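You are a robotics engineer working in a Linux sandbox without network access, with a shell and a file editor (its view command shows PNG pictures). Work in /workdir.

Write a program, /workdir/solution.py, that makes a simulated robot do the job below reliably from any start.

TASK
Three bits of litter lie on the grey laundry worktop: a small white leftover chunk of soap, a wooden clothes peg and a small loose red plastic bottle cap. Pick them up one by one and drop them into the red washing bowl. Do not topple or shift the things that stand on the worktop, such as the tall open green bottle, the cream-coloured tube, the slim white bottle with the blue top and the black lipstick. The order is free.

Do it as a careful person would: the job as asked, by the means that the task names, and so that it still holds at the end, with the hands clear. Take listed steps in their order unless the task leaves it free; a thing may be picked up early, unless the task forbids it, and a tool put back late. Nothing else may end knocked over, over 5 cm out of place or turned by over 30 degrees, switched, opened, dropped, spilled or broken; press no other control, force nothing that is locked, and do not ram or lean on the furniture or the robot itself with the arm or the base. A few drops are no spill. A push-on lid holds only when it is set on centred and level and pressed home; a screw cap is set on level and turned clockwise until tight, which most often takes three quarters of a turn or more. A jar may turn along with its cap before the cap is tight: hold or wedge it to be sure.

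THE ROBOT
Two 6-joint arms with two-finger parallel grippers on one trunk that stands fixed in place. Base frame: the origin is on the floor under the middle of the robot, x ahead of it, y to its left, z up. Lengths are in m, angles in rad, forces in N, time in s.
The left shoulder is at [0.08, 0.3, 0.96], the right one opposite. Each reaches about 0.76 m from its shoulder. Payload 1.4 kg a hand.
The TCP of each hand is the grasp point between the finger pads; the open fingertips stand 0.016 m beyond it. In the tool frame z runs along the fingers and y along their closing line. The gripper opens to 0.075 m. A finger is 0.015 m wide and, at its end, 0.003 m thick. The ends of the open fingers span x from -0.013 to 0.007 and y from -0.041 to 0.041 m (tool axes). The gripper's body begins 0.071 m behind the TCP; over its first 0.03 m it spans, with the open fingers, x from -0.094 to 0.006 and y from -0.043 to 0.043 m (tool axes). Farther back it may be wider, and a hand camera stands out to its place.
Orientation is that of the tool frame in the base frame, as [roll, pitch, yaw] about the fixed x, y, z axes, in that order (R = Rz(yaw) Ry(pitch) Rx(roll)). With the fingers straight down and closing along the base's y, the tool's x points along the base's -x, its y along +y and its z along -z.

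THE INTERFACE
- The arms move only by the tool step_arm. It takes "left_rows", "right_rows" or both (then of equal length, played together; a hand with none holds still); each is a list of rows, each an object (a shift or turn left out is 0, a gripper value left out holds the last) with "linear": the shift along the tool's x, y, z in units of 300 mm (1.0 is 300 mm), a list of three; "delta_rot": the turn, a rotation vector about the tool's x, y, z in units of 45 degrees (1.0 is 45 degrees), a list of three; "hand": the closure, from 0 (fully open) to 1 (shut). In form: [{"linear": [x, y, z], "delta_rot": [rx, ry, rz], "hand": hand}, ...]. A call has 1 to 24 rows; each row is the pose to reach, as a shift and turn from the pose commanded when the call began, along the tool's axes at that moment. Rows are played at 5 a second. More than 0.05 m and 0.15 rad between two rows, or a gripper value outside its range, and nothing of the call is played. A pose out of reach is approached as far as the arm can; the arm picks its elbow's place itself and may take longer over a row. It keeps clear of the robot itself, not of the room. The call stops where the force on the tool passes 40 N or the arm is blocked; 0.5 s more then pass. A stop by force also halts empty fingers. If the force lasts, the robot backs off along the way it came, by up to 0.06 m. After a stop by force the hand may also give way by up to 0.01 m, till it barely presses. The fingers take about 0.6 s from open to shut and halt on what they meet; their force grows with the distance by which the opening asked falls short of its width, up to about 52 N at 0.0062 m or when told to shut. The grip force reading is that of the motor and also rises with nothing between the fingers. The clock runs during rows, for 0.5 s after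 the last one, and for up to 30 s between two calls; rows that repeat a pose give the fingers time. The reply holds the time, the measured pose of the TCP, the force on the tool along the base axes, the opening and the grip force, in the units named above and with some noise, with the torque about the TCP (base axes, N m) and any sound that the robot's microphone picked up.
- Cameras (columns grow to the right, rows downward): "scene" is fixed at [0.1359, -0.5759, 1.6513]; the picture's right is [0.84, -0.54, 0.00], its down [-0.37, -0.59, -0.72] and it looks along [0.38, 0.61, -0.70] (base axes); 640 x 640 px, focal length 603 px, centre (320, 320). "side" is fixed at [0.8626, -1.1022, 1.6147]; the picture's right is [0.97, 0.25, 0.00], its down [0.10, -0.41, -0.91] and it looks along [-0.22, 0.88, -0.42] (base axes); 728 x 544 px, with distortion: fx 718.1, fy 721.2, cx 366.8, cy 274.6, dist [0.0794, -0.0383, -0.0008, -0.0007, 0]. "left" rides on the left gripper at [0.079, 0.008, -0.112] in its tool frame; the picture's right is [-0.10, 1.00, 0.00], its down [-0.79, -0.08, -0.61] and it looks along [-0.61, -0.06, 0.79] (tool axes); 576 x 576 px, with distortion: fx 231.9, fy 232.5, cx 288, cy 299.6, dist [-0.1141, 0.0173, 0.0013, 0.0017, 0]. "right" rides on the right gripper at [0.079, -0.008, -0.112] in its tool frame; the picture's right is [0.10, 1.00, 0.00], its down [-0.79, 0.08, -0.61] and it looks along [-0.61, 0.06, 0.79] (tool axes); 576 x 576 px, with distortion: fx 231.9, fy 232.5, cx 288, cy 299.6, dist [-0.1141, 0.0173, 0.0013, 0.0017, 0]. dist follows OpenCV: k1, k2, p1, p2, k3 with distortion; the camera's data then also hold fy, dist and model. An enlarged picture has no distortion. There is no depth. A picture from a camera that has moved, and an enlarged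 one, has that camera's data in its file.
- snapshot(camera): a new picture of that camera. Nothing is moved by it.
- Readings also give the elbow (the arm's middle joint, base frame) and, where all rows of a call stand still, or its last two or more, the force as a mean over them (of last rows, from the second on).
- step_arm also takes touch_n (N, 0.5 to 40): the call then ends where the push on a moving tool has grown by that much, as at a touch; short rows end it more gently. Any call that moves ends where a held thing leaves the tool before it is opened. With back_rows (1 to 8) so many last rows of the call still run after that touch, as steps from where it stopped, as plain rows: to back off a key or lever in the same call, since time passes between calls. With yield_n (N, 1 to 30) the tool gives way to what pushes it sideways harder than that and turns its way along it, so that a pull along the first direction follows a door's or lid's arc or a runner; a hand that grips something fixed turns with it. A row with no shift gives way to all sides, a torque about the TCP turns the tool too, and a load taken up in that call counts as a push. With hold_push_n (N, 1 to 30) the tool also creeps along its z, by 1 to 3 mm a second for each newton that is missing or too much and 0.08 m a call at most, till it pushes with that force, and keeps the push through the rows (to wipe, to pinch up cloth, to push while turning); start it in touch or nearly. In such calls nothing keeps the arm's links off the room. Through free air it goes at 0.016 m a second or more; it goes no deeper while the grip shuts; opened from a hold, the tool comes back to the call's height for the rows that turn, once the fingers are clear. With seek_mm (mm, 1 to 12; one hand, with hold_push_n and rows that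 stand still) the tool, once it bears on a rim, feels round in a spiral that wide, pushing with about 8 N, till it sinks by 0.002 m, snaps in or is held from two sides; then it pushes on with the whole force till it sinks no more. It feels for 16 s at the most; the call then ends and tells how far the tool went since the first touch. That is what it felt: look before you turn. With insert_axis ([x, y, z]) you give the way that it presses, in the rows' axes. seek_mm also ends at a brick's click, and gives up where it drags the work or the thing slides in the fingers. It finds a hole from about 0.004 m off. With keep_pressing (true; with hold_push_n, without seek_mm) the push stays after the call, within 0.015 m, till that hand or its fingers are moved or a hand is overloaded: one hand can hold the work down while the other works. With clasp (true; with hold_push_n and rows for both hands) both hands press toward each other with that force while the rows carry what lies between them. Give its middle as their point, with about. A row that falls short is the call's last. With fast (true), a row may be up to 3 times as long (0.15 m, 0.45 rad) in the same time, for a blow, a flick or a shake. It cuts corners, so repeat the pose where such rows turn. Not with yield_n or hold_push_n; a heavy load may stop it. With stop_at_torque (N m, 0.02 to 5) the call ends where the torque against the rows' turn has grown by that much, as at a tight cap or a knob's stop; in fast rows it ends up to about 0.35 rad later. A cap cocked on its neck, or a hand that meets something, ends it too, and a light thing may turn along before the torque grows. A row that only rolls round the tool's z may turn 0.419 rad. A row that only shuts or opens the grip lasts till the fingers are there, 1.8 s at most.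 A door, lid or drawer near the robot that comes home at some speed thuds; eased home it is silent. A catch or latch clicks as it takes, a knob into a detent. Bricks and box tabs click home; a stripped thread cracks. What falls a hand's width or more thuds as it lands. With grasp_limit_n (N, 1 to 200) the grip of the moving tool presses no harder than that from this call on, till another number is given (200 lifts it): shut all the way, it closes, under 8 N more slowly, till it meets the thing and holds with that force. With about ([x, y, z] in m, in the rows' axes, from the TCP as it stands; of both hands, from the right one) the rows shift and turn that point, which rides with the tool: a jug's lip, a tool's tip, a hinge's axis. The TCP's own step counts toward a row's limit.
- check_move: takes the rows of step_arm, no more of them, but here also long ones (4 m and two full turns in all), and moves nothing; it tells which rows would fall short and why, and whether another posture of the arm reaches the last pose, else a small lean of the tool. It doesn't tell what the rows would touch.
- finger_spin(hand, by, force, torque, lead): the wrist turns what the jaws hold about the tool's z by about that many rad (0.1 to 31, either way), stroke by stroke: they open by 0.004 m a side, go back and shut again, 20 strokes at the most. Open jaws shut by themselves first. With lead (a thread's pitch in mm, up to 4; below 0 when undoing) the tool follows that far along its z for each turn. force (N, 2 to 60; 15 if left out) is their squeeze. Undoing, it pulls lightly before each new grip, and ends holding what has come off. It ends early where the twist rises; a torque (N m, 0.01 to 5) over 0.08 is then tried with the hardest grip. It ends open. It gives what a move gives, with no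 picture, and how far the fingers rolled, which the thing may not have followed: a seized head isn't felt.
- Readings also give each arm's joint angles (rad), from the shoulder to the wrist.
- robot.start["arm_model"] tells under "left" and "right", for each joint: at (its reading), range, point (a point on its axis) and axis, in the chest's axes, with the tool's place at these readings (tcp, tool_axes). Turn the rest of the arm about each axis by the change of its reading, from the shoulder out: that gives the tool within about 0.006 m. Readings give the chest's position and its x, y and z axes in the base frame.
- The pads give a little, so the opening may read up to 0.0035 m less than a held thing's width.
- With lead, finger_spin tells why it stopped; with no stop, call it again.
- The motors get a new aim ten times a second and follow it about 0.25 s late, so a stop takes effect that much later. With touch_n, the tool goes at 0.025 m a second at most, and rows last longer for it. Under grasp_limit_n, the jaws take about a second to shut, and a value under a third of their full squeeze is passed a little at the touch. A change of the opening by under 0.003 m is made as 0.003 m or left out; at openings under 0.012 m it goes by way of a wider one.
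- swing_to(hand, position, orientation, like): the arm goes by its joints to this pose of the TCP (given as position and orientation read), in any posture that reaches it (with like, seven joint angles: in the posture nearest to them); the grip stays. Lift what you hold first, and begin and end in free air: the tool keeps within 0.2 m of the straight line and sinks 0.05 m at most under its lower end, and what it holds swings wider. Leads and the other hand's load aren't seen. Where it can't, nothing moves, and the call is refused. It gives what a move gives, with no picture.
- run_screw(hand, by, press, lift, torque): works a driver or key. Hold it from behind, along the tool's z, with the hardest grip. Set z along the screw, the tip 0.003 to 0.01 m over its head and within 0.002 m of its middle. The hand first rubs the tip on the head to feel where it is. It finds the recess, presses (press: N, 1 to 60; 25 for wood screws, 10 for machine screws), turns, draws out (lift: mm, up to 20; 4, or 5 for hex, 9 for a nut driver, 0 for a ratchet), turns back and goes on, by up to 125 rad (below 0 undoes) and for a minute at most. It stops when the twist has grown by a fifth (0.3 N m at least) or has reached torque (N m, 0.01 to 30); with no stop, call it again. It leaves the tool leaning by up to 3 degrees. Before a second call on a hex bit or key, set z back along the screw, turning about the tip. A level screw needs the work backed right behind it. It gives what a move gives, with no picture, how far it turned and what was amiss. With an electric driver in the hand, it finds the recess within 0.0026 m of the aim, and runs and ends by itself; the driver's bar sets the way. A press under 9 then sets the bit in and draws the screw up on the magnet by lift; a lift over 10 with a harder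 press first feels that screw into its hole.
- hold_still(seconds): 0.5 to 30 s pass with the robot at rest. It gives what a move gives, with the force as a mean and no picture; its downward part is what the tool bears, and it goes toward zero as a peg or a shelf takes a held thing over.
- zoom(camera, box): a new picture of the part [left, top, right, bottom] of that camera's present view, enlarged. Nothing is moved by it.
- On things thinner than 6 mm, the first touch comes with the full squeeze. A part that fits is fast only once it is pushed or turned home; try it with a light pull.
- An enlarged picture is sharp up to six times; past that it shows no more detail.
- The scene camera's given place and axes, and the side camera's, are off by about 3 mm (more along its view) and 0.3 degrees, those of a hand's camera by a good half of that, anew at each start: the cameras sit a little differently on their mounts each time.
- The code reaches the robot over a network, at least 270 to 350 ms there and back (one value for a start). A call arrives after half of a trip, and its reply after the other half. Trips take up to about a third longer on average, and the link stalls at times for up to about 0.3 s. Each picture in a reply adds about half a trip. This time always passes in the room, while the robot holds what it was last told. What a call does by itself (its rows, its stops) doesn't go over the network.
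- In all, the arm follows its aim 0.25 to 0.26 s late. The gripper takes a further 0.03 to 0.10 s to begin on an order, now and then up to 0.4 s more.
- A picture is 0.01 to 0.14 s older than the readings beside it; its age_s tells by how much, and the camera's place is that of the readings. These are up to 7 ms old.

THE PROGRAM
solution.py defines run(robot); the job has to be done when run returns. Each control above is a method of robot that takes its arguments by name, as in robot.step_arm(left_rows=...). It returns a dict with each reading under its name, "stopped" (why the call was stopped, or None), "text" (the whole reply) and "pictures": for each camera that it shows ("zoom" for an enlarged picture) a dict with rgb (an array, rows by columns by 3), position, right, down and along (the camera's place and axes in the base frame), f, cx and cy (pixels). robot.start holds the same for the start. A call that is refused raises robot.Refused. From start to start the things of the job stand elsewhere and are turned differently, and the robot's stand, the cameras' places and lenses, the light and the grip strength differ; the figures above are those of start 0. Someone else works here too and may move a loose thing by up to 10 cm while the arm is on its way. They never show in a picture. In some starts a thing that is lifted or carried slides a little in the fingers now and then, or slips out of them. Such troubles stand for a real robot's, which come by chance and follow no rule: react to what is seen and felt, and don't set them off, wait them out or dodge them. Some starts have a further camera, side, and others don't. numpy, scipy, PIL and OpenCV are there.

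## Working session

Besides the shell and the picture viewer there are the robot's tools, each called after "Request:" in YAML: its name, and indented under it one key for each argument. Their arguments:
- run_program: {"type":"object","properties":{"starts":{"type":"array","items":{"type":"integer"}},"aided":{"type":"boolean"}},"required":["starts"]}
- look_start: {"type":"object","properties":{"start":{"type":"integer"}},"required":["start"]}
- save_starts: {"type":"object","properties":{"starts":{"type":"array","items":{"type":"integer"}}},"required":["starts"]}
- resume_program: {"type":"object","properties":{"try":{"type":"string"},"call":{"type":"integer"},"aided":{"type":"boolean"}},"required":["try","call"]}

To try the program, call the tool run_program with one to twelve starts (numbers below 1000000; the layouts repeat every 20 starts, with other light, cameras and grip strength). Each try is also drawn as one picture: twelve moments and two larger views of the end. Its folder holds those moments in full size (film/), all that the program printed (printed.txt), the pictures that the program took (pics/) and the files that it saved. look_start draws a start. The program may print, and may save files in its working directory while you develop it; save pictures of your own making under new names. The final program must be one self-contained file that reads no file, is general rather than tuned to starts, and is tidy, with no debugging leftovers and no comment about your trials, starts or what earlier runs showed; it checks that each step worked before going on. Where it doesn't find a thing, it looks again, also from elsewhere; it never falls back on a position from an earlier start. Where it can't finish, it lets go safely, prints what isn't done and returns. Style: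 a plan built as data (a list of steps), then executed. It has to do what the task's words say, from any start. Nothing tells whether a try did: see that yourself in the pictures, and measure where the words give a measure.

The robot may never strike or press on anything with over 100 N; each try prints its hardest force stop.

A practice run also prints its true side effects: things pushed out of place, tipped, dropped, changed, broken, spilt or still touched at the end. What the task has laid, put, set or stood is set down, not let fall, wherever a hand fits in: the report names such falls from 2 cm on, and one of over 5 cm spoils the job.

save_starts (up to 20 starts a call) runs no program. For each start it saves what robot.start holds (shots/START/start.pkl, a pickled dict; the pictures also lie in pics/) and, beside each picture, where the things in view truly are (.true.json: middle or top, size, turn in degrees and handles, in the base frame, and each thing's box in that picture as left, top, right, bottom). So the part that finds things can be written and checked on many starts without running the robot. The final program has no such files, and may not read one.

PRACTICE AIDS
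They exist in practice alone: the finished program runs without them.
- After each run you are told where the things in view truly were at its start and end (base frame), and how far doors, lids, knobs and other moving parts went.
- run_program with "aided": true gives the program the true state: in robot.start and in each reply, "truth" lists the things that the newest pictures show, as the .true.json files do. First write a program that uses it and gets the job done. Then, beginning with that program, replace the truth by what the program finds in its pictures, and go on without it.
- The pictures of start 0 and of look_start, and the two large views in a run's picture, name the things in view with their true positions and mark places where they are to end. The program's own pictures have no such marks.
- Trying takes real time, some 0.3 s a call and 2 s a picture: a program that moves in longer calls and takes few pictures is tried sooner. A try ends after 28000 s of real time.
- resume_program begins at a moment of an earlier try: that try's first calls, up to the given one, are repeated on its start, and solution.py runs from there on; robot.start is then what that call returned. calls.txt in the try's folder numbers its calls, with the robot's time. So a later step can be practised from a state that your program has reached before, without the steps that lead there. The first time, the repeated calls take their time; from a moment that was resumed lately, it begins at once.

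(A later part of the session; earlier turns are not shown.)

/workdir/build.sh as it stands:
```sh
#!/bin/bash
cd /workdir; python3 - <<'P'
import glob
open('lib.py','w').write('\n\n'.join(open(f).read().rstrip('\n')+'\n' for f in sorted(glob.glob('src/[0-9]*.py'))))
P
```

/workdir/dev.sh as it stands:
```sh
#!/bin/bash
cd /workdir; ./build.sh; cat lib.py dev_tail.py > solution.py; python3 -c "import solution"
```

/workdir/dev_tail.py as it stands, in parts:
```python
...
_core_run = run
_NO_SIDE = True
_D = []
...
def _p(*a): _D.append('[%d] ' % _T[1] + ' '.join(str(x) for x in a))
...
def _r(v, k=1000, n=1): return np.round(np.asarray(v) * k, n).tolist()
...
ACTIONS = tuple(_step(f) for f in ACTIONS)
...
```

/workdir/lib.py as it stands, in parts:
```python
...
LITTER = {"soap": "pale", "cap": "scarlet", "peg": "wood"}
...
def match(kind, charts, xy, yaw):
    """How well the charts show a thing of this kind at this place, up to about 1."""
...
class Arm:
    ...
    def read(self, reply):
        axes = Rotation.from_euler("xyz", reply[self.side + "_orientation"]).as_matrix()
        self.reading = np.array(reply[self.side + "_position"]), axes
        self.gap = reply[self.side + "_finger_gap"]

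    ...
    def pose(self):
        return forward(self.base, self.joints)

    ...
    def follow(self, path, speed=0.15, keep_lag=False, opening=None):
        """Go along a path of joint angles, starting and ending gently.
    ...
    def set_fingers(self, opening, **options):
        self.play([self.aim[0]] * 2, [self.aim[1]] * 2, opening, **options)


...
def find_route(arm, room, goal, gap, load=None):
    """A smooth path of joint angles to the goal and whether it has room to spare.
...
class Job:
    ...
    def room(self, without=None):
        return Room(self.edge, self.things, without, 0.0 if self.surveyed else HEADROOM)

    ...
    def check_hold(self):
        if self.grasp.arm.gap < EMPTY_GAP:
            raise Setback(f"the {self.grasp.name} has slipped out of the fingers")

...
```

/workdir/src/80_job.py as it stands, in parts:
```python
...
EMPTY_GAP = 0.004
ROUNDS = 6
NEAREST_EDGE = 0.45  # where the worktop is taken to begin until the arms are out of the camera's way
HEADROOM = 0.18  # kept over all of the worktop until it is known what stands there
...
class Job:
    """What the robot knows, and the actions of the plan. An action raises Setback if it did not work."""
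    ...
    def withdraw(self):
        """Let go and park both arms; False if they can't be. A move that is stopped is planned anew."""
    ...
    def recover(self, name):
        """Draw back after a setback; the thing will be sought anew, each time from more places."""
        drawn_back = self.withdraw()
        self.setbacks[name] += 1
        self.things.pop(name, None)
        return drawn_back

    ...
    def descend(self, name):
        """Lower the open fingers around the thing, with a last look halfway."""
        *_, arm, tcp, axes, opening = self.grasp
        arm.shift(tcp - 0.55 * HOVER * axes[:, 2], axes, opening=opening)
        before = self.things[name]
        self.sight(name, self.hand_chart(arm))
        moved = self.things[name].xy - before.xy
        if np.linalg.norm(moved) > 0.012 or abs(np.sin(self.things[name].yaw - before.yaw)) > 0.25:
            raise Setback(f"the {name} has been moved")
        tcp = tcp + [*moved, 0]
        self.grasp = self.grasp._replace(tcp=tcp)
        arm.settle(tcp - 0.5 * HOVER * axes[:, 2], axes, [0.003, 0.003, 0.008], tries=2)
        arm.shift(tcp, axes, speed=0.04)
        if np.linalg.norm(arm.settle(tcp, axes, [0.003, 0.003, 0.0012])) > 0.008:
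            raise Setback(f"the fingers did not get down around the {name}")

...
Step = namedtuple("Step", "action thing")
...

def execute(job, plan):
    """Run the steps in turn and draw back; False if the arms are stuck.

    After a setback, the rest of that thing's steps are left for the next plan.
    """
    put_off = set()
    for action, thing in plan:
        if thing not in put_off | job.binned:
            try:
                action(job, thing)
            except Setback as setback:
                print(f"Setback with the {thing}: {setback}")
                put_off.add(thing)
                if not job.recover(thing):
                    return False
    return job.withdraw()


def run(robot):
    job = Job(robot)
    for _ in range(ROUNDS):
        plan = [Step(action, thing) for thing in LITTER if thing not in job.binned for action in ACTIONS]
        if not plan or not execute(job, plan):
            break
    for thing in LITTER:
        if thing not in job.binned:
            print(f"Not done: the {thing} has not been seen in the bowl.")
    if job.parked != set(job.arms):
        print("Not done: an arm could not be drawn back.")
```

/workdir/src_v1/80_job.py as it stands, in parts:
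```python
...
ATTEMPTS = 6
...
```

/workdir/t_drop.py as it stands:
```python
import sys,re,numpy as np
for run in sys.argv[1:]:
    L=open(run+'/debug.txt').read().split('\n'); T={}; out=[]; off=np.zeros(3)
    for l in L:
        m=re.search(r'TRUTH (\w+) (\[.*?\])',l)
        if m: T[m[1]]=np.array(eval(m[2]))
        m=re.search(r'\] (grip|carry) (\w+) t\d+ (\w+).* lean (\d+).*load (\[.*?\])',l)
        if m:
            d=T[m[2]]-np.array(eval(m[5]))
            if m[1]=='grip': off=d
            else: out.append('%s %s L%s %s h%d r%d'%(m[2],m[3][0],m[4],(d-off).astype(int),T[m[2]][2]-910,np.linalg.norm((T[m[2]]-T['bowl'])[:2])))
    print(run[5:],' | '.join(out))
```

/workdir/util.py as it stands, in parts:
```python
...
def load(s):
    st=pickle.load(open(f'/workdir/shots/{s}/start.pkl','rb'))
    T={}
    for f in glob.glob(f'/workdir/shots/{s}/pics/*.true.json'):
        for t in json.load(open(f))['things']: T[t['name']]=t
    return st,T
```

```bash
cd /workdir; for s in 7 29 22 26; do echo "== $s"; grep -B4 -A1 SETBACK runs/014_start$s/debug.txt | grep -v " reg " | cut -c1-200; done; echo; for d in runs/014_*; do echo $d; grep -E "see[0-9]" $d/debug.txt | tail -1 | cut -c1-250;  grep -E "peek" $d/debug.txt | sed 's/.*{//' | tr '\n' ' '; echo; grep -c "reg False" $d/debug.txt; done; python3 t_drop.py runs/013_* runs/014_* | tail -50
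```

```text
== 7
[64]       TRUTH peg [544.0, -129.0, 915.0] 123.0 0 moved 74
[65]       TRUTH peg [545.0, -136.0, 915.0] 123.0 0 moved 7
[65]    sight peg [526.7, -42.7] 158.0 0.0
[65] SETBACK the peg is not where it was
[65] descend peg t163 left tcp [504.0, -8.0, 964.0] lean 40 gap 37.7 elbow 0.92/0.90 lead [2.0, -4.0, -4.0] load  
== 29
[59]       TRUTH peg [539.0, -191.0, 915.0] -72.0 0 moved 62
[60]       TRUTH peg [553.0, -196.0, 915.0] -70.0 0 moved 15
[60]    sight peg [490.6, -174.8] 113.0 0.0
[60] SETBACK the peg is not where it was
[60] descend peg t160 left tcp [469.0, -126.0, 959.0] lean 48 gap 40.0 elbow 0.84/0.95 lead [-1.0, -3.0, -3.0] load  
== 22
[25]    sight soap [496.9, -99.0] 87.0 0.63
[25] approach soap t91 left tcp [486.0, -22.0, 981.0] lean 47 gap 67.9 elbow 0.83/0.94 lead [4.0, -3.0, -1.0] load  cost 2.5
[27]    sight soap [496.4, -97.1] 107.0 0.56
[27] SETBACK the soap has been moved
[27] descend soap t95 left tcp [496.0, -55.0, 963.0] lean 49 gap 67.9 elbow 0.71/0.84 lead [2.0, -3.0, -5.0] load  
== 26
[15] approach soap t46 right tcp [550.0, -225.0, 1000.0] lean 32 gap 66.0 elbow 0.80/0.80 lead [2.0, 3.0, -1.0] load  cost 0.5
[16]       TRUTH soap [658.0, -176.0, 918.0] -140.0 0 moved 68
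[17]    sight soap [570.8, -184.8] 90.0 0.03
[17] SETBACK the soap is not where it was
[17] descend soap t51 right tcp [566.0, -209.0, 973.0] lean 32 gap 66.0 elbow 0.81/0.80 lead [2.0, 3.0, -6.0] load  

runs/014_start20
[11]    see3 e0.468 bowl(731,55,0|0.83) gree(737,291,0|0.48) brus(568,503,81|0.55) slim(620,-242,0|0.50) tube(535,-268,45|0.71) lips(592,358,0|0.71) cap(570,197,0|0.82) peg(555,6,24|0.60) soap(604,-113,19|0.73)
'pale': 28.2, 'scarlet': 0.0, 'wood': 0.0} 'pale': 26.1, 'scarlet': 16.3, 'wood': 0.0} 'pale': 23.6, 'scarlet': 19.9, 'wood': 11.8} 
3
runs/014_start22
[21]    see5 e0.480 bowl(742,119,0|0.88) gree(755,315,0|0.36) brus(574,558,90|0.45) slim(828,-199,0|0.61) tube(694,-261,116|0.64) lips(604,421,0|0.73) cap(583,260,0|0.83) peg(536,199,149|0.55) soap(498,-97,92|0.76)
'pale': 0.0, 'scarlet': 14.7, 'wood': 0.0} 'pale': 0.0, 'scarlet': 14.4, 'wood': 10.7} 'pale': 21.2, 'scarlet': 18.0, 'wood': 7.9} 
2
runs/014_start23
[11]    see3 e0.468 bowl(734,21,0|0.82) gree(779,222,0|0.39) brus(563,466,83|0.62) slim(731,-234,0|0.58) tube(528,-349,76|0.65) lips(594,324,0|0.74) cap(573,162,0|0.83) peg(535,-59,42|0.57) soap(615,-148,0|0.74)
'pale': 29.4, 'scarlet': 0.0, 'wood': 0.0} 'pale': 16.3, 'scarlet': 15.6, 'wood': 0.0} 'pale': 29.2, 'scarlet': 13.6, 'wood': 15.3} 
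3
runs/014_start25
[11]    see3 e0.516 bowl(779,59,0|0.81) gree(815,262,0|0.40) brus(604,506,93|0.49) slim(902,-276,0|0.46) tube(790,-264,61|0.70) lips(638,362,0|0.71) cap(617,201,0|0.79) peg(605,153,164|0.58) soap(542,-108,28|0.70)
'pale': 26.8, 'scarlet': 0.0, 'wood': 0.0} 'pale': 28.3, 'scarlet': 16.7, 'wood': 0.0} 'pale': 28.2, 'scarlet': 17.1, 'wood': 12.9} 
3
runs/014_start26
[11]    see3 e0.468 bowl(732,12,0|0.84) gree(763,306,0|0.31) brus(562,556,90|0.51) slim(767,-245,0|0.54) tube(743,-332,9|0.56) lips(593,317,0|0.74) cap(571,156,0|0.82) peg(508,-135,173|0.62) soap(593,-193,31|0.74)
'pale': 0.0, 'scarlet': 15.8, 'wood': 0.0} 'pale': 0.0, 'scarlet': 9.2, 'wood': 14.4} 'pale': 26.2, 'scarlet': 10.9, 'wood': 14.3} 
3
runs/014_start29
[11]    see3 e0.470 bowl(735,-81,0|0.82) gree(740,203,0|0.61) brus(567,445,81|0.56) slim(720,-432,0|0.62) tube(537,-397,31|0.59) lips(595,218,0|0.68) cap(575,58,0|0.84) peg(490,-172,107|0.50) soap(711,-264,3|0.74)
'pale': 25.6, 'scarlet': 0.0, 'wood': 0.0} 'pale': 26.1, 'scarlet': 12.8, 'wood': 0.0} 'pale': 25.6, 'scarlet': 19.4, 'wood': 9.9} 
2
runs/014_start38
[11]    see3 e0.512 bowl(776,79,0|0.82) gree(821,332,0|0.40) brus(605,608,85|0.62) slim(874,-234,0|0.54) tube(735,-256,109|0.64) lips(638,382,0|0.73) cap(617,221,0|0.82) peg(543,-22,133|0.60) soap(660,-74,168|0.74)
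'pale': 28.1, 'scarlet': 0.0, 'wood': 0.0} 'pale': 26.5, 'scarlet': 16.1, 'wood': 0.0} 'pale': 26.5, 'scarlet': 16.1, 'wood': 13.0} 
3
runs/014_start7
[11]    see3 e0.468 bowl(767,-12,0|0.83) gree(758,256,0|0.43) brus(560,469,90|0.58) slim(754,-163,0|0.42) tube(774,-398,73|0.57) lips(628,292,0|0.74) cap(606,130,0|0.83) peg(529,-47,125|0.57) soap(619,-313,97|0.72)
'pale': 27.1, 'scarlet': 0.0, 'wood': 0.0} 'pale': 24.7, 'scarlet': 14.2, 'wood': 0.0} 'pale': 20.6, 'scarlet': 16.0, 'wood': 7.3} 
3
013_start10 soap l L71 [-3  1  1] h134 r20 | cap l L72 [-1  0 -1] h142 r32 | peg l L72 [-3  1 -2] h142 r17
013_start11 soap l L80 [-2  2  6] h146 r18 | cap l L80 [-6 -3 -1] h143 r33 | peg l L80 [-6 -4  3] h145 r21
013_start12 soap r L83 [-2  3  2] h133 r35 | cap l L92 [0 3 2] h147 r41 | peg r L85 [-2  4  1] h155 r33
013_start13 cap l L80 [0 1 0] h145 r35 | peg r L88 [-1  1  2] h145 r33 | soap r L83 [ 2 -1  0] h131 r31
013_start16 soap r L79 [ 2 -2 -3] h135 r19 | cap l L87 [ 0 -1 -2] h131 r31 | peg r L81 [ 0 -2 -4] h146 r14
013_start17 soap r L83 [-2  1 -2] h141 r32 | cap l L84 [-3  0 -2] h141 r34 | peg r L84 [-2  3  3] h151 r33
013_start7 cap l L92 [-1  3 -1] h137 r41 | peg l L92 [-1 -2  8] h163 r27
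014_start20 soap r L87 [ 1  0 -2] h139 r33 | cap l L84 [-2  2 -7] h134 r31 | peg r L92 [-3  1  4] h153 r29
014_start22 cap l L72 [ 0  2 -2] h141 r30 | peg l L76 [ 0  1 -2] h148 r16 | soap l L76 [ 6 -4 -4] h141 r22
014_start23 soap r L84 [ 0 -2  0] h143 r33 | cap l L81 [0 3 0] h147 r32 | peg r L84 [-3  2  3] h147 r18
014_start25 soap r L95 [ 2  1 -3] h133 r49 | cap l L87 [-3 -1 -2] h136 r27 | peg l L88 [ 0 -2 -1] h154 r28
014_start26 cap l L80 [2 2 1] h140 r27 | peg r L84 [ 2 -3 -5] h143 r20 | soap r L80 [-4  2 -4] h135 r37
014_start29 soap r L72 [ 2 -2  0] h137 r20 | cap l L92 [-1  0  2] h147 r43 | peg r L76 [-1  3  1] h144 r18
014_start38 soap r L91 [ 0 -2 -3] h140 r55 | cap l L84 [-1  1 -3] h136 r33 | peg l L85 [-3 -3 -3] h149 r22
014_start7 soap r L87 [ 1 -4  0] h132 r33 | cap l L91 [-1  2 -1] h136 r40 | peg l L88 [1 2 9] h148 r24
```

View /workdir/runs/014_start22/film.png

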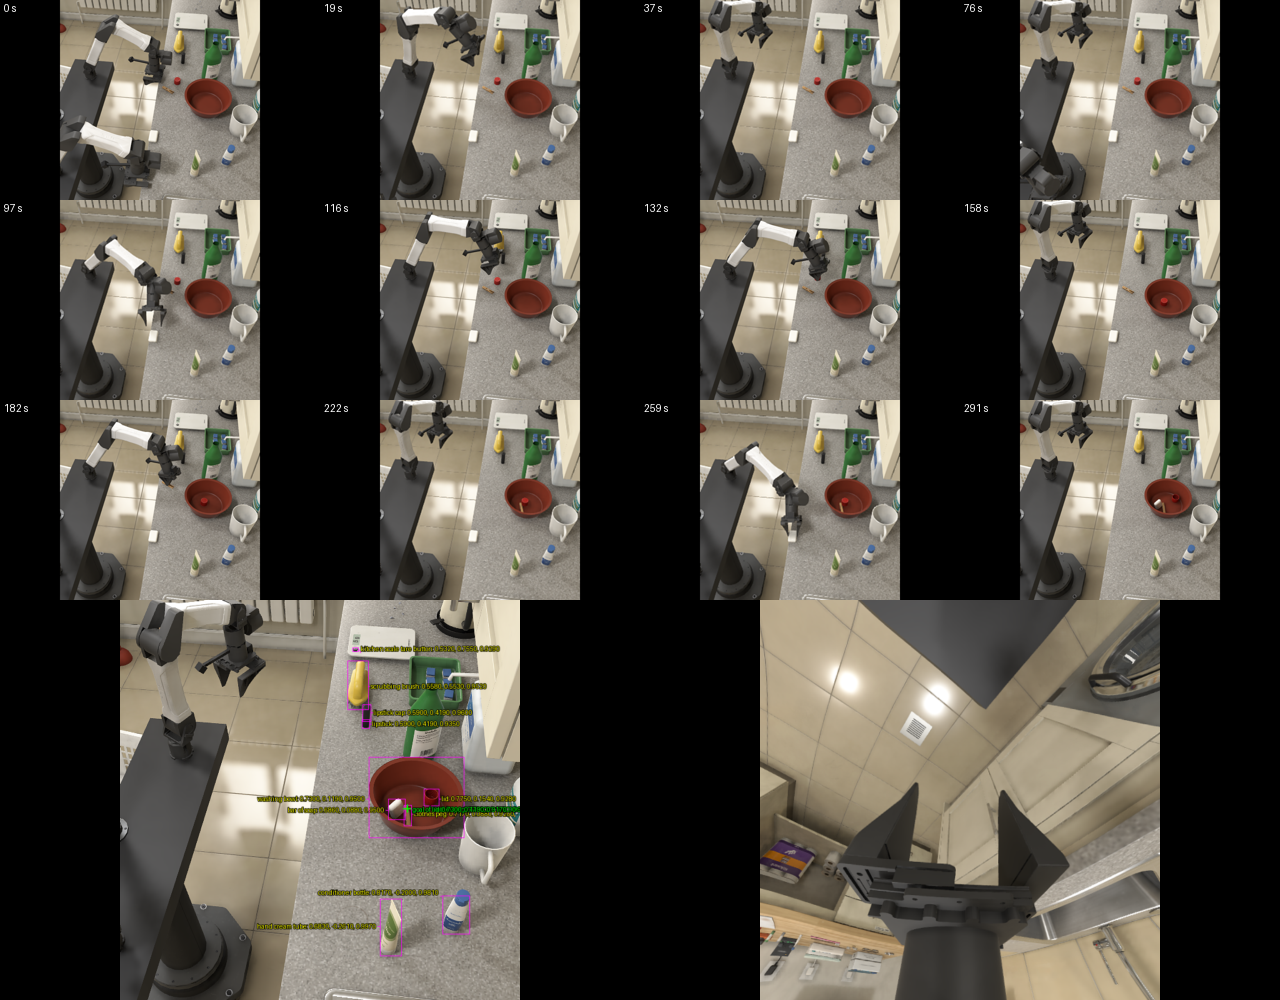

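```bash
cd /workdir; grep -l "left the tool" runs/*/printed.txt runs/*/debug.txt 2>/dev/null; grep -h -B3 -A6 "left the tool" runs/*/debug.txt | cut -c1-220 | head -30; python3 - <<'P'
f='src/80_job.py'; s=open(f).read()
def rep(a,b):
    global s
    assert s.count(a)==1,(s.count(a),a)
    s=s.replace(a,b)
rep("before.yaw)) > 0.25:","before.yaw)) > 0.45:")
rep("ROUNDS = 6\n","ATTEMPTS = 6  # for each bit of litter\n")
a=s.index('def execute(job, plan):'); b=s.index('    for thing in LITTER:\n        if thing not in job.binned:\n            print')
s=s[:a]+'''def make_plan(job):
    """The steps for the litter that is not in the bowl yet. A bit that has failed twice waits for the others."""
    left = [thing for thing in LITTER if thing not in job.binned and job.setbacks[thing] < ATTEMPTS]
    left.sort(key=lambda thing: job.setbacks[thing] // 2)
    return [Step(action, thing) for thing in left for action in ACTIONS]


def execute(job, plan):
    """Run the steps up to the first setback and draw back; False if the arms are stuck."""
    for action, thing in plan:
        try:
            if thing not in job.binned:
                action(job, thing)
        except Setback as setback:
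            print(f"Setback with the {thing}: {setback}")
            return job.recover(thing)
    return job.withdraw()


def run(robot):
    job = Job(robot)
    for _ in range(ATTEMPTS * len(LITTER)):
        plan = make_plan(job)
        if not plan or not execute(job, plan):
            break
'''+s[b:]
open(f,'w').write(s)
P
sed -i 's/_NO_SIDE = True/_NO_SIDE = False/' dev_tail.py; ./dev.sh
```

```text
runs/008_start8/printed.txt
```

```bash
cd /workdir; grep -B12 -A14 "left the tool" runs/008_start8/printed.txt | cut -c1-200 | head -44
```

```text
The cap is in the bowl.
The peg is in the bowl.
Setback with the soap: stopped in row 1 (right hand): the held thing left the tool; the commanded pose is now the measured one
Setback with the soap: the soap lies on the worktop
Setback with the soap: neither hand has room to take the soap
Setback with the soap: neither hand has room to take the soap
Setback with the soap: neither hand has room to take the soap
Setback with the soap: neither hand has room to take the soap
Not done: the soap is not known to be in the bowl (neither hand has room to take the soap).
Traceback (most recent call last):
  File "solution.py", line 1146, in run
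    open(getattr(robot, 'replay', 'debug.txt'), 'w').write('\n'.join(_D) + '\n')
    ~~~~^^^^^^^^^^^^^^^^^^^^^^^^^^^^^^^^^^^^^^^^^^^^
```

```bash
cd /workdir; cat >> dev_tail.py <<'P'
_FORCE_SLIP = True
_slipped = set()
_haul = Job.haul
def _h(self, goal):
    name, arm = self.grasp.name, self.grasp.arm
    if _FORCE_SLIP and name not in _slipped:
        _slipped.add(name)
        path, clear = find_route(arm, self.room(name), goal, arm.gap, self.load)
        k = int(3 + (1000 * abs(arm.error[4]) % 1) * 14)
        arm.follow(path[:k], speed=0.1); _p('FORCED SLIP', name, k, _r(arm.pose[0], n=0))
        arm.set_fingers(self.grasp.opening); arm.set_fingers(0.0); self.check_hold()
    return _haul(self, goal)
Job.haul = _h
P
./dev.sh
```

```text
(no output)
```

Request:
run_program:
  starts: [41,44,46,53,58]
  aided: true

```text
start 41: the program ran to its end; ended at 417 s after 173 calls; force stops 0; side effects: none; picture: runs/015_start41/film.png
truly, at the start (base frame, m): bar of soap middle [0.578, -0.185, 0.918], turned -110.0 degrees; washing bowl middle [0.78, 0.068, 0.95], turned -180.0 degrees; clothes peg middle [0.552, -0.07, 0.915], turned 69.0 degrees; lid middle [0.62, 0.208, 0.924], turned 180.0 degrees; hand cream tube middle [0.786, -0.215, 0.997], turned 33.0 degrees; conditioner bottle middle [0.655, -0.166, 0.981], turned 5.0 degrees; lipstick middle [0.64, 0.368, 0.935], turned 180.0 degrees; tumble dryer program dial middle [0.574, 0.178, 0.776], turned to -0.0 degrees (shut 0.0, open 315.0); lipstick cap middle [0.64, 0.368, 0.96], turned 180.0 degrees; tumble dryer water tank middle [0.656, 0.361, 0.768], slid to 0.0 (shut 0.0, open 0.2); tumble dryer start button middle [0.582, -0.082, 0.76], slid to -0.0 (shut 0.0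, open 0.002); washing machine start button middle [0.582, 0.524, 0.76], slid to -0.0 (shut 0.0, open 0.002); conditioner flip lid middle [0.655, -0.166, 1.057], turned to -0.0 degrees (shut 0.0, open 150.0); tumble dryer power button middle [0.582, 0.023, 0.76], slid to -0.0 (shut 0.0, open 0.002); scrubbing brush middle [0.608, 0.603, 0.952], turned -90.0 degrees; washing machine power button middle [0.582, 0.629, 0.76], slid to -0.0 (shut 0.0, open 0.002)
truly, at the end (base frame, m): bar of soap middle [0.807, 0.098, 0.922], turned -93.0 degrees; washing bowl middle [0.777, 0.067, 0.95], turned -180.0 degrees; clothes peg middle [0.813, 0.045, 0.919], turned -7.0 degrees; lid middle [0.751, 0.078, 0.928], turned 178.0 degrees; hand cream tube middle [0.786, -0.215, 0.997], turned 33.0 degrees; conditioner bottle middle [0.655, -0.166, 0.981], turned 5.0 degrees; lipstick middle [0.64, 0.368, 0.935], turned 180.0 degrees; scrubbing brush middle [0.608, 0.603, 0.952], turned -90.0 degrees; washing machine start button middle [0.582, 0.524, 0.76], slid to -0.0 (shut 0.0, open 0.002)
truly, parts that move: tumble dryer program dial turns from 0 (shut) to 315 (open) degrees: -0 at the start, -0 to -0 on the way, -0 at the end; tumble dryer water tank slides from 0 (shut) to 200 (open) mm: 0 at the start, 0 to 0 on the way, 0 at the end; tumble dryer start button slides from 0 (shut) to 2 (open) mm: -0 at the start, -0 to -0 on the way, -0 at the end; washing machine start button slides from 0 (shut) to 2 (open) mm: -0 at the start, -0 to -0 on the way, -0 at the end; conditioner flip lid turns from 0 (shut) to 150 (open) degrees: -0 at the start, -0 to -0 on the way, -0 at the end; tumble dryer power button slides from 0 (shut) to 2 (open) mm: -0 at the start, -0 to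 -0 on the way, -0 at the end; washing machine power button slides from 0 (shut) to 2 (open) mm: -0 at the start, -0 to -0 on the way, -0 at the end; second spray bottle trigger turns from 0 (shut) to 20 (open) degrees: -0 at the start, -0 to -0 on the way, -0 at the end
Setback with the soap: the soap has slipped out of the fingers
The soap is in the bowl.
Setback with the cap: the cap has slipped out of the fingers
The cap is in the bowl.
Setback with the peg: the peg has slipped out of the fingers
The peg is in the bowl.

start 44: the program ran to its end; ended at 994 s after 345 calls; force stops 0; side effects: none; picture: runs/015_start44/film.png
truly, at the start (base frame, m): bar of soap middle [0.533, -0.197, 0.918], turned -102.0 degrees; washing bowl middle [0.73, 0.09, 0.95], turned -180.0 degrees; clothes peg middle [0.533, 0.113, 0.915], turned -64.0 degrees; lid middle [0.57, 0.23, 0.924], turned 180.0 degrees; hand cream tube middle [0.604, -0.256, 0.997], turned -97.0 degrees; conditioner bottle middle [0.612, -0.182, 0.981], turned -145.0 degrees; lipstick middle [0.59, 0.39, 0.935], turned 180.0 degrees; tumble dryer program dial middle [0.524, 0.178, 0.776], turned to -0.0 degrees (shut 0.0, open 315.0); lipstick cap middle [0.59, 0.39, 0.96], turned 180.0 degrees; tumble dryer water tank middle [0.606, 0.361, 0.768], slid to 0.0 (shut 0.0, open 0.2); tumble dryer start button middle [0.532, -0.082, 0.76], slid to -0.0 (shut 0.0, open 0.002); washing machine start button middle [0.532, 0.524, 0.76], slid to -0.0 (shut 0.0, open 0.002); conditioner flip lid middle [0.612, -0.182, 1.057], turned to -0.0 degrees (shut 0.0, open 150.0); tumble dryer power button middle [0.532, 0.023, 0.76], slid to -0.0 (shut 0.0, open 0.002); scrubbing brush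 middle [0.558, 0.603, 0.952], turned -90.0 degrees; washing machine power button middle [0.532, 0.629, 0.76], slid to -0.0 (shut 0.0, open 0.002)
truly, at the end (base frame, m): bar of soap middle [0.719, 0.079, 0.922], turned -83.0 degrees; washing bowl middle [0.733, 0.089, 0.95], turned -180.0 degrees; clothes peg middle [0.773, 0.085, 0.919], turned 153.0 degrees; lid middle [0.785, 0.128, 0.932], turned 136.0 degrees; hand cream tube middle [0.604, -0.256, 0.997], turned -97.0 degrees; conditioner bottle middle [0.612, -0.182, 0.981], turned -145.0 degrees; lipstick middle [0.59, 0.39, 0.935], turned 180.0 degrees; scrubbing brush middle [0.558, 0.603, 0.952], turned -90.0 degrees; lipstick cap middle [0.59, 0.39, 0.96], turned 180.0 degrees
truly, parts that move: tumble dryer program dial turns from 0 (shut) to 315 (open) degrees: -0 at the start, -0 to -0 on the way, -0 at the end; tumble dryer water tank slides from 0 (shut) to 200 (open) mm: 0 at the start, 0 to 0 on the way, 0 at the end; tumble dryer start button slides from 0 (shut) to 2 (open) mm: -0 at the start, -0 to -0 on the way, -0 at the end; washing machine start button slides from 0 (shut) to 2 (open) mm: -0 at the start, -0 to -0 on the way, -0 at the end; conditioner flip lid turns from 0 (shut) to 150 (open) degrees: -0 at the start, -0 to -0 on the way, -0 at the end; tumble dryer power button slides from 0 (shut) to 2 (open) mm: -0 at the start, -0 to -0 on the way, -0 at the end; washing machine power button slides from 0 (shut) to 2 (open) mm: -0 at the start, -0 to -0 on the way, -0 at the end; laundry liquid pump slides from 0 (shut) to 30 (open) mm: -0 at the start, -0 to -0 on the way, -0 at the end
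Setback with the soap: the soap is not where it was
Setback with the soap: the soap has slipped out of the fingers
Setback with the cap: the cap has slipped out of the fingers
Setback with the cap: the cap is not where it was
Setback with the peg: the peg has slipped out of the fingers
The peg is in the bowl.
Setback with the soap: the soap has been moved
Setback with the soap: the soap has been moved
Setback with the cap: the cap is not where it was
The cap is in the bowl.
The soap is in the bowl.

start 46: the program ran to its end; ended at 1041 s after 322 calls; force stops 0; side effects: none; picture: runs/015_start46/film.png
truly, at the start (base frame, m): bar of soap middle [0.592, -0.191, 0.918], turned -148.0 degrees; washing bowl middle [0.73, 0.017, 0.95], turned -180.0 degrees; clothes peg middle [0.508, -0.133, 0.915], turned -7.0 degrees; lid middle [0.57, 0.157, 0.924], turned 180.0 degrees; hand cream tube middle [0.742, -0.326, 0.997], turned 179.0 degrees; conditioner bottle middle [0.764, -0.242, 0.981], turned 59.0 degrees; lipstick middle [0.59, 0.317, 0.935], turned 180.0 degrees; lipstick cap middle [0.59, 0.317, 0.96], turned 180.0 degrees; tumble dryer program dial middle [0.524, 0.128, 0.776], turned to -0.0 degrees (shut 0.0, open 315.0); tumble dryer water tank middle [0.606, 0.311, 0.768], slid to 0.0 (shut 0.0, open 0.2); tumble dryer start button middle [0.532, -0.132, 0.76], slid to -0.0 (shut 0.0, open 0.002); washing machine start button middle [0.532, 0.474, 0.76], slid to -0.0 (shut 0.0, open 0.002); scrubbing brush middle [0.558, 0.553, 0.952], turned -90.0 degrees; tumble dryer power button middle [0.532, -0.027, 0.76], slid to -0.0 (shut 0.0, open 0.002); washing machine power button middle [0.532, 0.579, 0.76], slid to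 -0.0 (shut 0.0, open 0.002); toilet cleaner bottle middle [0.761, 0.306, 1.041], turned 22.0 degrees
truly, at the end (base frame, m): bar of soap middle [0.773, 0.039, 0.922], turned -60.0 degrees; washing bowl middle [0.731, 0.017, 0.95], turned 180.0 degrees; clothes peg middle [0.719, 0.019, 0.919], turned 26.0 degrees; lid middle [0.845, 0.233, 0.928], turned 0.0 degrees; hand cream tube middle [0.742, -0.326, 0.997], turned 179.0 degrees; conditioner bottle middle [0.764, -0.242, 0.981], turned 59.0 degrees; lipstick middle [0.59, 0.317, 0.935], turned 180.0 degrees; lipstick cap middle [0.59, 0.317, 0.96], turned 180.0 degrees
truly, parts that move: tumble dryer program dial turns from 0 (shut) to 315 (open) degrees: -0 at the start, -0 to -0 on the way, -0 at the end; tumble dryer water tank slides from 0 (shut) to 200 (open) mm: 0 at the start, 0 to 0 on the way, 0 at the end; tumble dryer start button slides from 0 (shut) to 2 (open) mm: -0 at the start, -0 to -0 on the way, -0 at the end; washing machine start button slides from 0 (shut) to 2 (open) mm: -0 at the start, -0 to -0 on the way, -0 at the end; tumble dryer power button slides from 0 (shut) to 2 (open) mm: -0 at the start, -0 to -0 on the way, -0 at the end; washing machine power button slides from 0 (shut) to 2 (open) mm: -0 at the start, -0 to -0 on the way, -0 at the end; conditioner flip lid turns from 0 (shut) to 150 (open) degrees: -0 at the start, -0 to -0 on the way, -0 at the end; washing machine program dial turns from 0 (shut) to 315 (open) degrees: -0 at the start, -0 to -0 on the way, -0 at the end
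Setback with the soap: the soap has slipped out of the fingers
The soap is in the bowl.
Setback with the cap: the cap has slipped out of the fingers
Setback with the cap: the cap is not to be seen
Setback with the peg: the peg has slipped out of the fingers
The peg is in the bowl.
Setback with the cap: the cap is not to be seen
Setback with the cap: the cap is not to be seen
Setback with the cap: the cap is not to be seen
Setback with the cap: the cap is not to be seen
Not done: the cap has not been seen in the bowl.

start 53: the program ran to its end; ended at 460 s after 183 calls; force stops 0; side effects: none; picture: runs/015_start53/film.png
truly, at the start (base frame, m): bar of soap middle [0.586, -0.288, 0.918], turned 120.0 degrees; washing bowl middle [0.73, 0.022, 0.95], turned -180.0 degrees; clothes peg middle [0.531, 0.061, 0.915], turned 56.0 degrees; lid middle [0.57, 0.162, 0.924], turned 180.0 degrees; hand cream tube middle [0.662, -0.303, 0.997], turned -92.0 degrees; conditioner bottle middle [0.791, -0.206, 0.981], turned 1.0 degrees; lipstick middle [0.59, 0.322, 0.935], turned 180.0 degrees; tumble dryer start button middle [0.532, -0.232, 0.76], slid to -0.0 (shut 0.0, open 0.002); washing machine start button middle [0.532, 0.374, 0.76], slid to -0.0 (shut 0.0, open 0.002); lipstick cap middle [0.59, 0.322, 0.96], turned 180.0 degrees; scrubbing brush middle [0.558, 0.453, 0.952], turned -90.0 degrees; tumble dryer power button middle [0.532, -0.127, 0.76], slid to -0.0 (shut 0.0, open 0.002); washing machine power button middle [0.532, 0.479, 0.76], slid to -0.0 (shut 0.0, open 0.002); tumble dryer water tank middle [0.606, 0.211, 0.768], slid to 0.0 (shut 0.0, open 0.2); tumble dryer program dial middle [0.524, 0.028, 0.776], turned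 to -0.0 degrees (shut 0.0, open 315.0); washing machine program dial middle [0.524, 0.634, 0.776], turned to -0.0 degrees (shut 0.0, open 315.0)
truly, at the end (base frame, m): bar of soap middle [0.783, 0.031, 0.922], turned 108.0 degrees; washing bowl middle [0.733, 0.022, 0.95], turned -179.0 degrees; clothes peg middle [0.698, 0.064, 0.919], turned 19.0 degrees; lid middle [0.747, 0.009, 0.928], turned -73.0 degrees; hand cream tube middle [0.662, -0.303, 0.997], turned -92.0 degrees; conditioner bottle middle [0.791, -0.206, 0.981], turned 1.0 degrees; lipstick middle [0.59, 0.322, 0.935], turned 180.0 degrees; scrubbing brush middle [0.558, 0.453, 0.952], turned -90.0 degrees; kitchen scale tare button middle [0.532, 0.655, 0.929], slid to -0.0 (shut 0.0, open 0.002); lipstick cap middle [0.59, 0.322, 0.96], turned 180.0 degrees
truly, parts that move: tumble dryer start button slides from 0 (shut) to 2 (open) mm: -0 at the start, -0 to -0 on the way, -0 at the end; washing machine start button slides from 0 (shut) to 2 (open) mm: -0 at the start, -0 to -0 on the way, -0 at the end; tumble dryer power button slides from 0 (shut) to 2 (open) mm: -0 at the start, -0 to -0 on the way, -0 at the end; washing machine power button slides from 0 (shut) to 2 (open) mm: -0 at the start, -0 to -0 on the way, -0 at the end; tumble dryer water tank slides from 0 (shut) to 200 (open) mm: 0 at the start, 0 to 0 on the way, 0 at the end; tumble dryer program dial turns from 0 (shut) to 315 (open) degrees: -0 at the start, -0 to -0 on the way, -0 at the end; washing machine program dial turns from 0 (shut) to 315 (open) degrees: -0 at the start, -0 to -0 on the way, -0 at the end; conditioner flip lid turns from 0 (shut) to 150 (open) degrees: -0 at the start, -0 to -0 on the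 way, -0 at the end
Setback with the soap: the soap has slipped out of the fingers
The soap is in the bowl.
Setback with the cap: the cap has slipped out of the fingers
The cap is in the bowl.
Setback with the peg: the peg has slipped out of the fingers
The peg is in the bowl.

start 58: the program ran to its end; ended at 708 s after 239 calls; force stops 0; side effects: none; picture: runs/015_start58/film.png
truly, at the start (base frame, m): bar of soap middle [0.663, -0.076, 0.918], turned 167.0 degrees; washing bowl middle [0.78, 0.079, 0.95], turned -180.0 degrees; clothes peg middle [0.546, -0.023, 0.915], turned -47.0 degrees; lid middle [0.62, 0.219, 0.924], turned 180.0 degrees; hand cream tube middle [0.741, -0.255, 0.997], turned -65.0 degrees; conditioner bottle middle [0.876, -0.235, 0.981], turned -99.0 degrees; lipstick middle [0.64, 0.379, 0.935], turned 180.0 degrees; tumble dryer program dial middle [0.574, 0.178, 0.776], turned to -0.0 degrees (shut 0.0, open 315.0); lipstick cap middle [0.64, 0.379, 0.96], turned 180.0 degrees; tumble dryer water tank middle [0.656, 0.361, 0.768], slid to 0.0 (shut 0.0, open 0.2); tumble dryer start button middle [0.582, -0.082, 0.76], slid to -0.0 (shut 0.0, open 0.002); washing machine start button middle [0.582, 0.524, 0.76], slid to -0.0 (shut 0.0, open 0.002); tumble dryer power button middle [0.582, 0.023, 0.76], slid to -0.0 (shut 0.0, open 0.002); scrubbing brush middle [0.608, 0.603, 0.952], turned -90.0 degrees; washing machine power button middle [0.582, 0.629, 0.76], slid to -0.0 (shut 0.0, open 0.002); toilet cleaner bottle middle [0.826, 0.332, 1.041], turned 94.0 degrees
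truly, at the end (base frame, m): bar of soap middle [0.822, 0.102, 0.922], turned 133.0 degrees; washing bowl middle [0.779, 0.079, 0.95], turned -180.0 degrees; clothes peg middle [0.767, 0.067, 0.92], turned -119.0 degrees; lid middle [0.794, 0.192, 0.924], turned -178.0 degrees; hand cream tube middle [0.741, -0.255, 0.997], turned -65.0 degrees; conditioner bottle middle [0.876, -0.235, 0.981], turned -99.0 degrees; lipstick middle [0.64, 0.379, 0.935], turned 180.0 degrees; scrubbing brush middle [0.608, 0.603, 0.952], turned -90.0 degrees; washing machine start button middle [0.582, 0.524, 0.76], slid to -0.0 (shut 0.0, open 0.002); washing machine power button middle [0.582, 0.629, 0.76], slid to -0.0 (shut 0.0, open 0.002)
truly, parts that move: tumble dryer program dial turns from 0 (shut) to 315 (open) degrees: -0 at the start, -0 to -0 on the way, -0 at the end; tumble dryer water tank slides from 0 (shut) to 200 (open) mm: 0 at the start, 0 to 0 on the way, 0 at the end; tumble dryer start button slides from 0 (shut) to 2 (open) mm: -0 at the start, -0 to -0 on the way, -0 at the end; washing machine start button slides from 0 (shut) to 2 (open) mm: -0 at the start, -0 to -0 on the way, -0 at the end; tumble dryer power button slides from 0 (shut) to 2 (open) mm: -0 at the start, -0 to -0 on the way, -0 at the end; washing machine power button slides from 0 (shut) to 2 (open) mm: -0 at the start, -0 to -0 on the way, -0 at the end; conditioner flip lid turns from 0 (shut) to 150 (open) degrees: -0 at the start, -0 to -0 on the way, -0 at the end; second spray bottle trigger turns from 0 (shut) to 20 (open) degrees: -0 at the start, -0 to -0 on the way, -0 at the end
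Setback with the soap: the soap has slipped out of the fingers
The soap is in the bowl.
Setback with the cap: the cap has slipped out of the fingers
Setback with the cap: neither hand has room to take the cap
Setback with the peg: the peg has slipped out of the fingers
The peg is in the bowl.
Setback with the cap: neither hand has room to take the cap
Setback with the cap: neither hand has room to take the cap
Setback with the cap: neither hand has room to take the cap
Setback with the cap: neither hand has room to take the cap
Not done: the cap has not been seen in the bowl.
```

```bash
cd /workdir; for s in 44 46 58; do echo "== $s"; grep -E "FORCED|SETBACK|TRUTH (soap|cap)|sight (soap|cap)|grip (soap|cap)" runs/015_start$s/debug.txt | cut -c1-110 | head -42; done; grep -h -A2 "FORCED" runs/015_start{41,53}/debug.txt | cut -c1-100; grep -h -B2 "FORCED" runs/015_start{41,53}/debug.txt | grep TRUTH | cut -c1-100
```

```text
== 44
[0]       TRUTH soap [533.0, -197.0, 918.0] -102.0 0 
[0]       TRUTH cap [570.0, 230.0, 924.0] 180.0 0 
[16]    sight soap [533.8, -188.3] 83.0 0.63
[17]       TRUTH soap [538.0, -267.0, 918.0] -102.0 0 moved 70
[18]    sight soap [534.8, -185.3] 135.0 0.04
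[18] SETBACK the soap is not where it was
[33]    sight soap [539.2, -257.4] 80.0 0.6
[35]    sight soap [537.9, -254.0] 80.0 0.46
[38]       TRUTH soap [539.0, -260.0, 919.0] -100.0 0 moved 7
[38] grip soap t107 right tcp [533.0, -253.0, 927.0] lean 48 gap 61.6 elbow 1.65/1.65 lead [2.0, -0.0, -1.0] l
[39]       TRUTH soap [521.0, -261.0, 951.0] -100.0 2 moved 37
[43]       TRUTH soap [599.0, 15.0, 1079.0] -71.0 24 moved 314
[43] FORCED SLIP soap 15 [595.0, 17.0, 1084.0]
[44]       TRUTH soap [593.0, 9.0, 918.0] -99.0 0 moved 161
[45] SETBACK the soap has slipped out of the fingers
[54]    sight cap [573.0, 234.0] 0.0 0.74
[56]    sight cap [572.0, 234.0] 0.0 0.75
[59] grip cap t156 left tcp [571.0, 237.0, 928.0] lean 32 gap 34.6 elbow 0.97/0.81 lead [-1.0, -1.0, -6.0] loa
[60]       TRUTH cap [570.0, 231.0, 958.0] 179.0 2 moved 34
[64]       TRUTH cap [586.0, 214.0, 1019.0] 180.0 13 moved 65
[64] FORCED SLIP cap 9 [585.0, 220.0, 1022.0]
[65]       TRUTH cap [665.0, 210.0, 928.0] 84.0 90 moved 121
[66] SETBACK the cap has slipped out of the fingers
[81]    sight cap [674.0, 211.0] 0.0 0.38
[85]    sight cap [667.0, 217.0] 0.0 0.35
[85] SETBACK the cap is not where it was
[104] FORCED SLIP peg 16 [585.0, 106.0, 1069.0]
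[106] SETBACK the peg has slipped out of the fingers
[166]    sight soap [594.4, 16.1] 85.0 0.61
[168]    sight soap [594.4, 16.1] 138.0 0.42
[168] SETBACK the soap has been moved
[201]    sight soap [594.0, 16.4] 83.0 0.61
[203]    sight soap [591.8, 15.6] 140.0 0.41
[203] SETBACK the soap has been moved
[230]    sight cap [674.0, 211.0] 0.0 0.38
[234]    sight cap [669.0, 215.0] 0.0 0.34
[236]    sight cap [651.0, 234.0] 0.0 0.31
[236] SETBACK the cap is not where it was
[269]    sight cap [674.0, 211.0] 0.0 0.37
[273]    sight cap [669.0, 215.0] 0.0 0.34
[275]    sight cap [650.0, 235.0] 0.0 0.32
[278]       TRUTH cap [665.0, 205.0, 928.0] 92.0 90 moved 5
== 46
[0]       TRUTH soap [592.0, -191.0, 918.0] -148.0 0 
[0]       TRUTH cap [570.0, 157.0, 924.0] 180.0 0 
[17]    sight soap [591.4, -193.4] 31.0 0.69
[19]    sight soap [591.4, -193.4] 31.0 0.66
[24] grip soap t65 right tcp [593.0, -193.0, 930.0] lean 34 gap 39.7 elbow 0.81/0.80 lead [-2.0, 1.0, -15.0] l
[25]       TRUTH soap [592.0, -190.0, 948.0] -148.0 2 moved 30
[29]       TRUTH soap [636.0, -158.0, 1014.0] -148.0 18 moved 86
[29] FORCED SLIP soap 9 [633.0, -162.0, 1026.0]
[30]       TRUTH soap [641.0, -156.0, 918.0] -80.0 0 moved 96
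[31] SETBACK the soap has slipped out of the fingers
[46]    sight soap [640.9, -158.0] 97.0 0.6
[48]    sight soap [639.4, -154.3] 116.0 0.43
[52]       TRUTH soap [640.0, -150.0, 918.0] -79.0 0 moved 6
[52] grip soap t136 right tcp [630.0, -155.0, 928.0] lean 44 gap 61.6 elbow 0.88/0.86 lead [1.0, 1.0, -8.0] lo
[53]       TRUTH soap [625.0, -154.0, 945.0] -79.0 2 moved 31
[57]       TRUTH soap [715.0, 3.0, 1045.0] -65.0 39 moved 207
[58]       TRUTH soap [715.0, 10.0, 1041.0] -65.0 40 moved 8
[62]       TRUTH soap [773.0, 39.0, 922.0] -60.0 180 moved 136
[74]    sight cap [571.0, 156.0] 0.0 0.76
[76]    sight cap [571.0, 156.0] 0.0 0.76
[82] grip cap t198 left tcp [568.0, 157.0, 926.0] lean 32 gap 34.8 elbow 0.85/0.86 lead [0.0, 0.0, 4.0] load [
[83]       TRUTH cap [569.0, 157.0, 958.0] 180.0 2 moved 34
[87]       TRUTH cap [609.0, 135.0, 1048.0] -172.0 20 moved 101
[87] FORCED SLIP cap 13 [607.0, 135.0, 1048.0]
[88]       TRUTH cap [749.0, 188.0, 928.0] 25.0 90 moved 192
[89]       TRUTH cap [845.0, 233.0, 928.0] 0.0 90 moved 106
[89] SETBACK the cap has slipped out of the fingers
[126] SETBACK the cap is not to be seen
[145] FORCED SLIP peg 15 [591.0, -105.0, 1040.0]
[147] SETBACK the peg has slipped out of the fingers
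[220] SETBACK the cap is not to be seen
[254] SETBACK the cap is not to be seen
[288] SETBACK the cap is not to be seen
[322] SETBACK the cap is not to be seen
== 58
[0]       TRUTH soap [663.0, -76.0, 918.0] 167.0 0 
[0]       TRUTH cap [620.0, 219.0, 924.0] 180.0 0 
[17]    sight soap [666.0, -77.5] 166.0 0.67
[19]    sight soap [668.0, -77.8] 168.0 0.58
[22] grip soap t61 right tcp [653.0, -77.0, 929.0] lean 48 gap 41.0 elbow 0.48/0.47 lead [0.0, -1.0, -6.0] loa
[23]       TRUTH soap [634.0, -77.0, 951.0] 171.0 1 moved 44
[27]       TRUTH soap [678.0, -54.0, 1035.0] 179.0 20 moved 98
[27] FORCED SLIP soap 15 [665.0, -59.0, 1041.0]
[28]       TRUTH soap [673.0, -56.0, 918.0] 107.0 0 moved 117
[29] SETBACK the soap has slipped out of the fingers
[45]    sight soap [677.0, -55.2] 109.0 0.67
[47]    sight soap [678.1, -54.2] 87.0 0.5
[49]       TRUTH soap [671.0, -50.0, 919.0] 108.0 0 moved 6
[49] grip soap t135 right tcp [665.0, -58.0, 928.0] lean 48 gap 62.1 elbow 0.37/0.39 lead [-1.0, -2.0, -6.0] l
[50]       TRUTH soap [635.0, -65.0, 936.0] 108.0 2 moved 43
[51]       TRUTH soap [623.0, -69.0, 950.0] 108.0 2 moved 19
[55]       TRUTH soap [724.0, 14.0, 1079.0] 111.0 39 moved 184
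[56]       TRUTH soap [732.0, 52.0, 1036.0] 114.0 42 moved 58
[60]       TRUTH soap [822.0, 102.0, 922.0] 133.0 180 moved 154
[71]    sight cap [621.0, 216.0] 0.0 0.75
[73]    sight cap [621.0, 216.0] 0.0 0.75
[76] grip cap t197 left tcp [623.0, 216.0, 929.0] lean 37 gap 34.5 elbow 0.74/0.79 lead [-1.0, -2.0, -4.0] loa
[77]       TRUTH cap [611.0, 222.0, 961.0] -180.0 3 moved 38
[81]       TRUTH cap [648.0, 204.0, 1025.0] -178.0 18 moved 76
[81] FORCED SLIP cap 11 [649.0, 197.0, 1031.0]
[82]       TRUTH cap [794.0, 192.0, 924.0] -178.0 0 moved 178
[83] SETBACK the cap has slipped out of the fingers
[94] SETBACK neither hand has room to take the cap
[113] FORCED SLIP peg 7 [592.0, -18.0, 1009.0]
[115] SETBACK the peg has slipped out of the fingers
[167] SETBACK neither hand has room to take the cap
[191] SETBACK neither hand has room to take the cap
[215] SETBACK neither hand has room to take the cap
[239] SETBACK neither hand has room to take the cap
[26] FORCED SLIP soap 9 [594.0, -25.0, 1030.0]
[27]       TRUTH soap [601.0, -16.0, 918.0] -87.0 0 moved 107
[27]    !! 68.3 None ['heard: thud']
--
[79] FORCED SLIP cap 3 [625.0, 201.0, 975.0]
[80]       TRUTH cap [644.0, 192.0, 924.0] -174.0 0 moved 54
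[81] SETBACK the cap has slipped out of the fingers
--
[136] FORCED SLIP peg 11 [614.0, 9.0, 1050.0]
[137]       TRUTH peg [584.0, 36.0, 916.0] 71.0 90 moved 129
[137]    !! 323.9 None ['heard: thud']
--
[28] FORCED SLIP soap 16 [606.0, -137.0, 1038.0]
[29]       TRUTH soap [617.0, -136.0, 918.0] 148.0 0 moved 115
[30] SETBACK the soap has slipped out of the fingers
--
[92] FORCED SLIP cap 8 [593.0, 150.0, 1023.0]
[93]       TRUTH cap [681.0, 136.0, 924.0] -28.0 180 moved 130
[94] SETBACK the cap has slipped out of the fingers
--
[145] FORCED SLIP peg 12 [568.0, 38.0, 1051.0]
[146]       TRUTH peg [575.0, 32.0, 916.0] 76.0 90 moved 130
[147] SETBACK the peg has slipped out of the fingers
[26]       TRUTH soap [595.0, -19.0, 1025.0] -86.0 13 moved 178
[79]       TRUTH cap [619.0, 206.0, 970.0] -179.0 5 moved 12
[136]       TRUTH peg [611.0, 17.0, 1041.0] 67.0 27 moved 139
[28]       TRUTH soap [620.0, -142.0, 1033.0] 151.0 15 moved 155
[92]       TRUTH cap [597.0, 153.0, 1022.0] -174.0 17 moved 72
[145]       TRUTH peg [580.0, 50.0, 1045.0] 49.0 22 moved 109
```

```bash
cd /workdir; cat > t_grip.py <<'P'
import sys,re,pickle,glob,numpy as np
from scipy.spatial.transform import Rotation as Rot
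FULL={'soap':'bar of soap','cap':'lid','peg':'clothes peg'}
rows=[]
for run in sys.argv[1:]:
    log=pickle.load(open(run+'/log.pkl','rb')); S=[]
    def truth(i,n):
        for j in range(i,-1,-1):
            for t in log[j][2].get('truth') or []:
                if t['name']==FULL[n]: return np.array(t['centre'][:2]),j
    for l in open(run+'/debug.txt'):
        m=re.match(r'\[(\d+)\]\s+sight (\w+) \[(\S+), (\S+)\] (\S+) (\S+)',l)
        if m: S.append((int(m[1]),np.array([float(m[3]),float(m[4])])))
        m=re.match(r'\[(\d+)\] grip (\w+) t\d+ (\w+) tcp \[(\S+), (\S+), (\S+)\] lean (\d+) gap (\S+)',l)
        if m:
            c=int(m[1]); n=m[2]; y=Rot.from_euler('xyz',log[c][2][m[3]+'_orientation']).as_matrix()[:2,1]
            a,_=truth(S[-1][0],n); b,j=truth(c,n)
            if j==c: rows.append((n,m[3][0],int(m[7]),float(m[8]),1000*(b-a)@y,(S[-1][1]-S[-2][1])@y,run[5:]))
for n in FULL:
    R=[r for r in rows if r[0]==n]; d=np.array([r[4] for r in R]); h=np.array([r[5] for r in R])
    print(n,len(R),'pushed rms %.1f max %.1f | if hover kept rms %.1f max %.1f'%(np.sqrt((d**2).mean()),abs(d).max(),np.sqrt(((d-h)**2).mean()),abs(d-h).max()))
    print('  ',[(r[6][2:].replace('start',''),r[1],r[2],round(r[3]),round(r[4],1),round(r[5],1)) for r in R if abs(r[4])>3.5])
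P
python3 t_grip.py runs/01[1-5]_* | sed 's/np.float64//g'
```

```text
soap 33 pushed rms 3.2 max 7.1 | if hover kept rms 2.7 max 5.6
   [('1_8', 'r', 56, 40, (4.1), (0.2)), ('2_15', 'r', 25, 40, (4.0), (0.0)), ('4_23', 'r', 40, 40, (4.1), (-0.4)), ('4_7', 'r', 32, 62, (4.0), (0.0)), ('5_41', 'r', 48, 62, (6.3), (1.9)), ('5_44', 'r', 48, 62, (7.1), (3.2)), ('5_46', 'r', 44, 62, (6.1), (3.9)), ('5_53', 'r', 48, 40, (-4.8), (-1.9)), ('5_58', 'r', 48, 62, (6.3), (0.7))]
cap 32 pushed rms 1.8 max 5.0 | if hover kept rms 1.8 max 5.0
   [('2_19', 'l', 45, 34, (-5.0), (0.0)), ('4_25', 'l', 41, 35, (-4.1), (0.1))]
peg 34 pushed rms 1.3 max 4.4 | if hover kept rms 1.4 max 4.4
   [('5_53', 'r', 44, 11, (-4.4), (0.0)), ('5_53', 'r', 48, 9, (-3.6), (0.0))]
```

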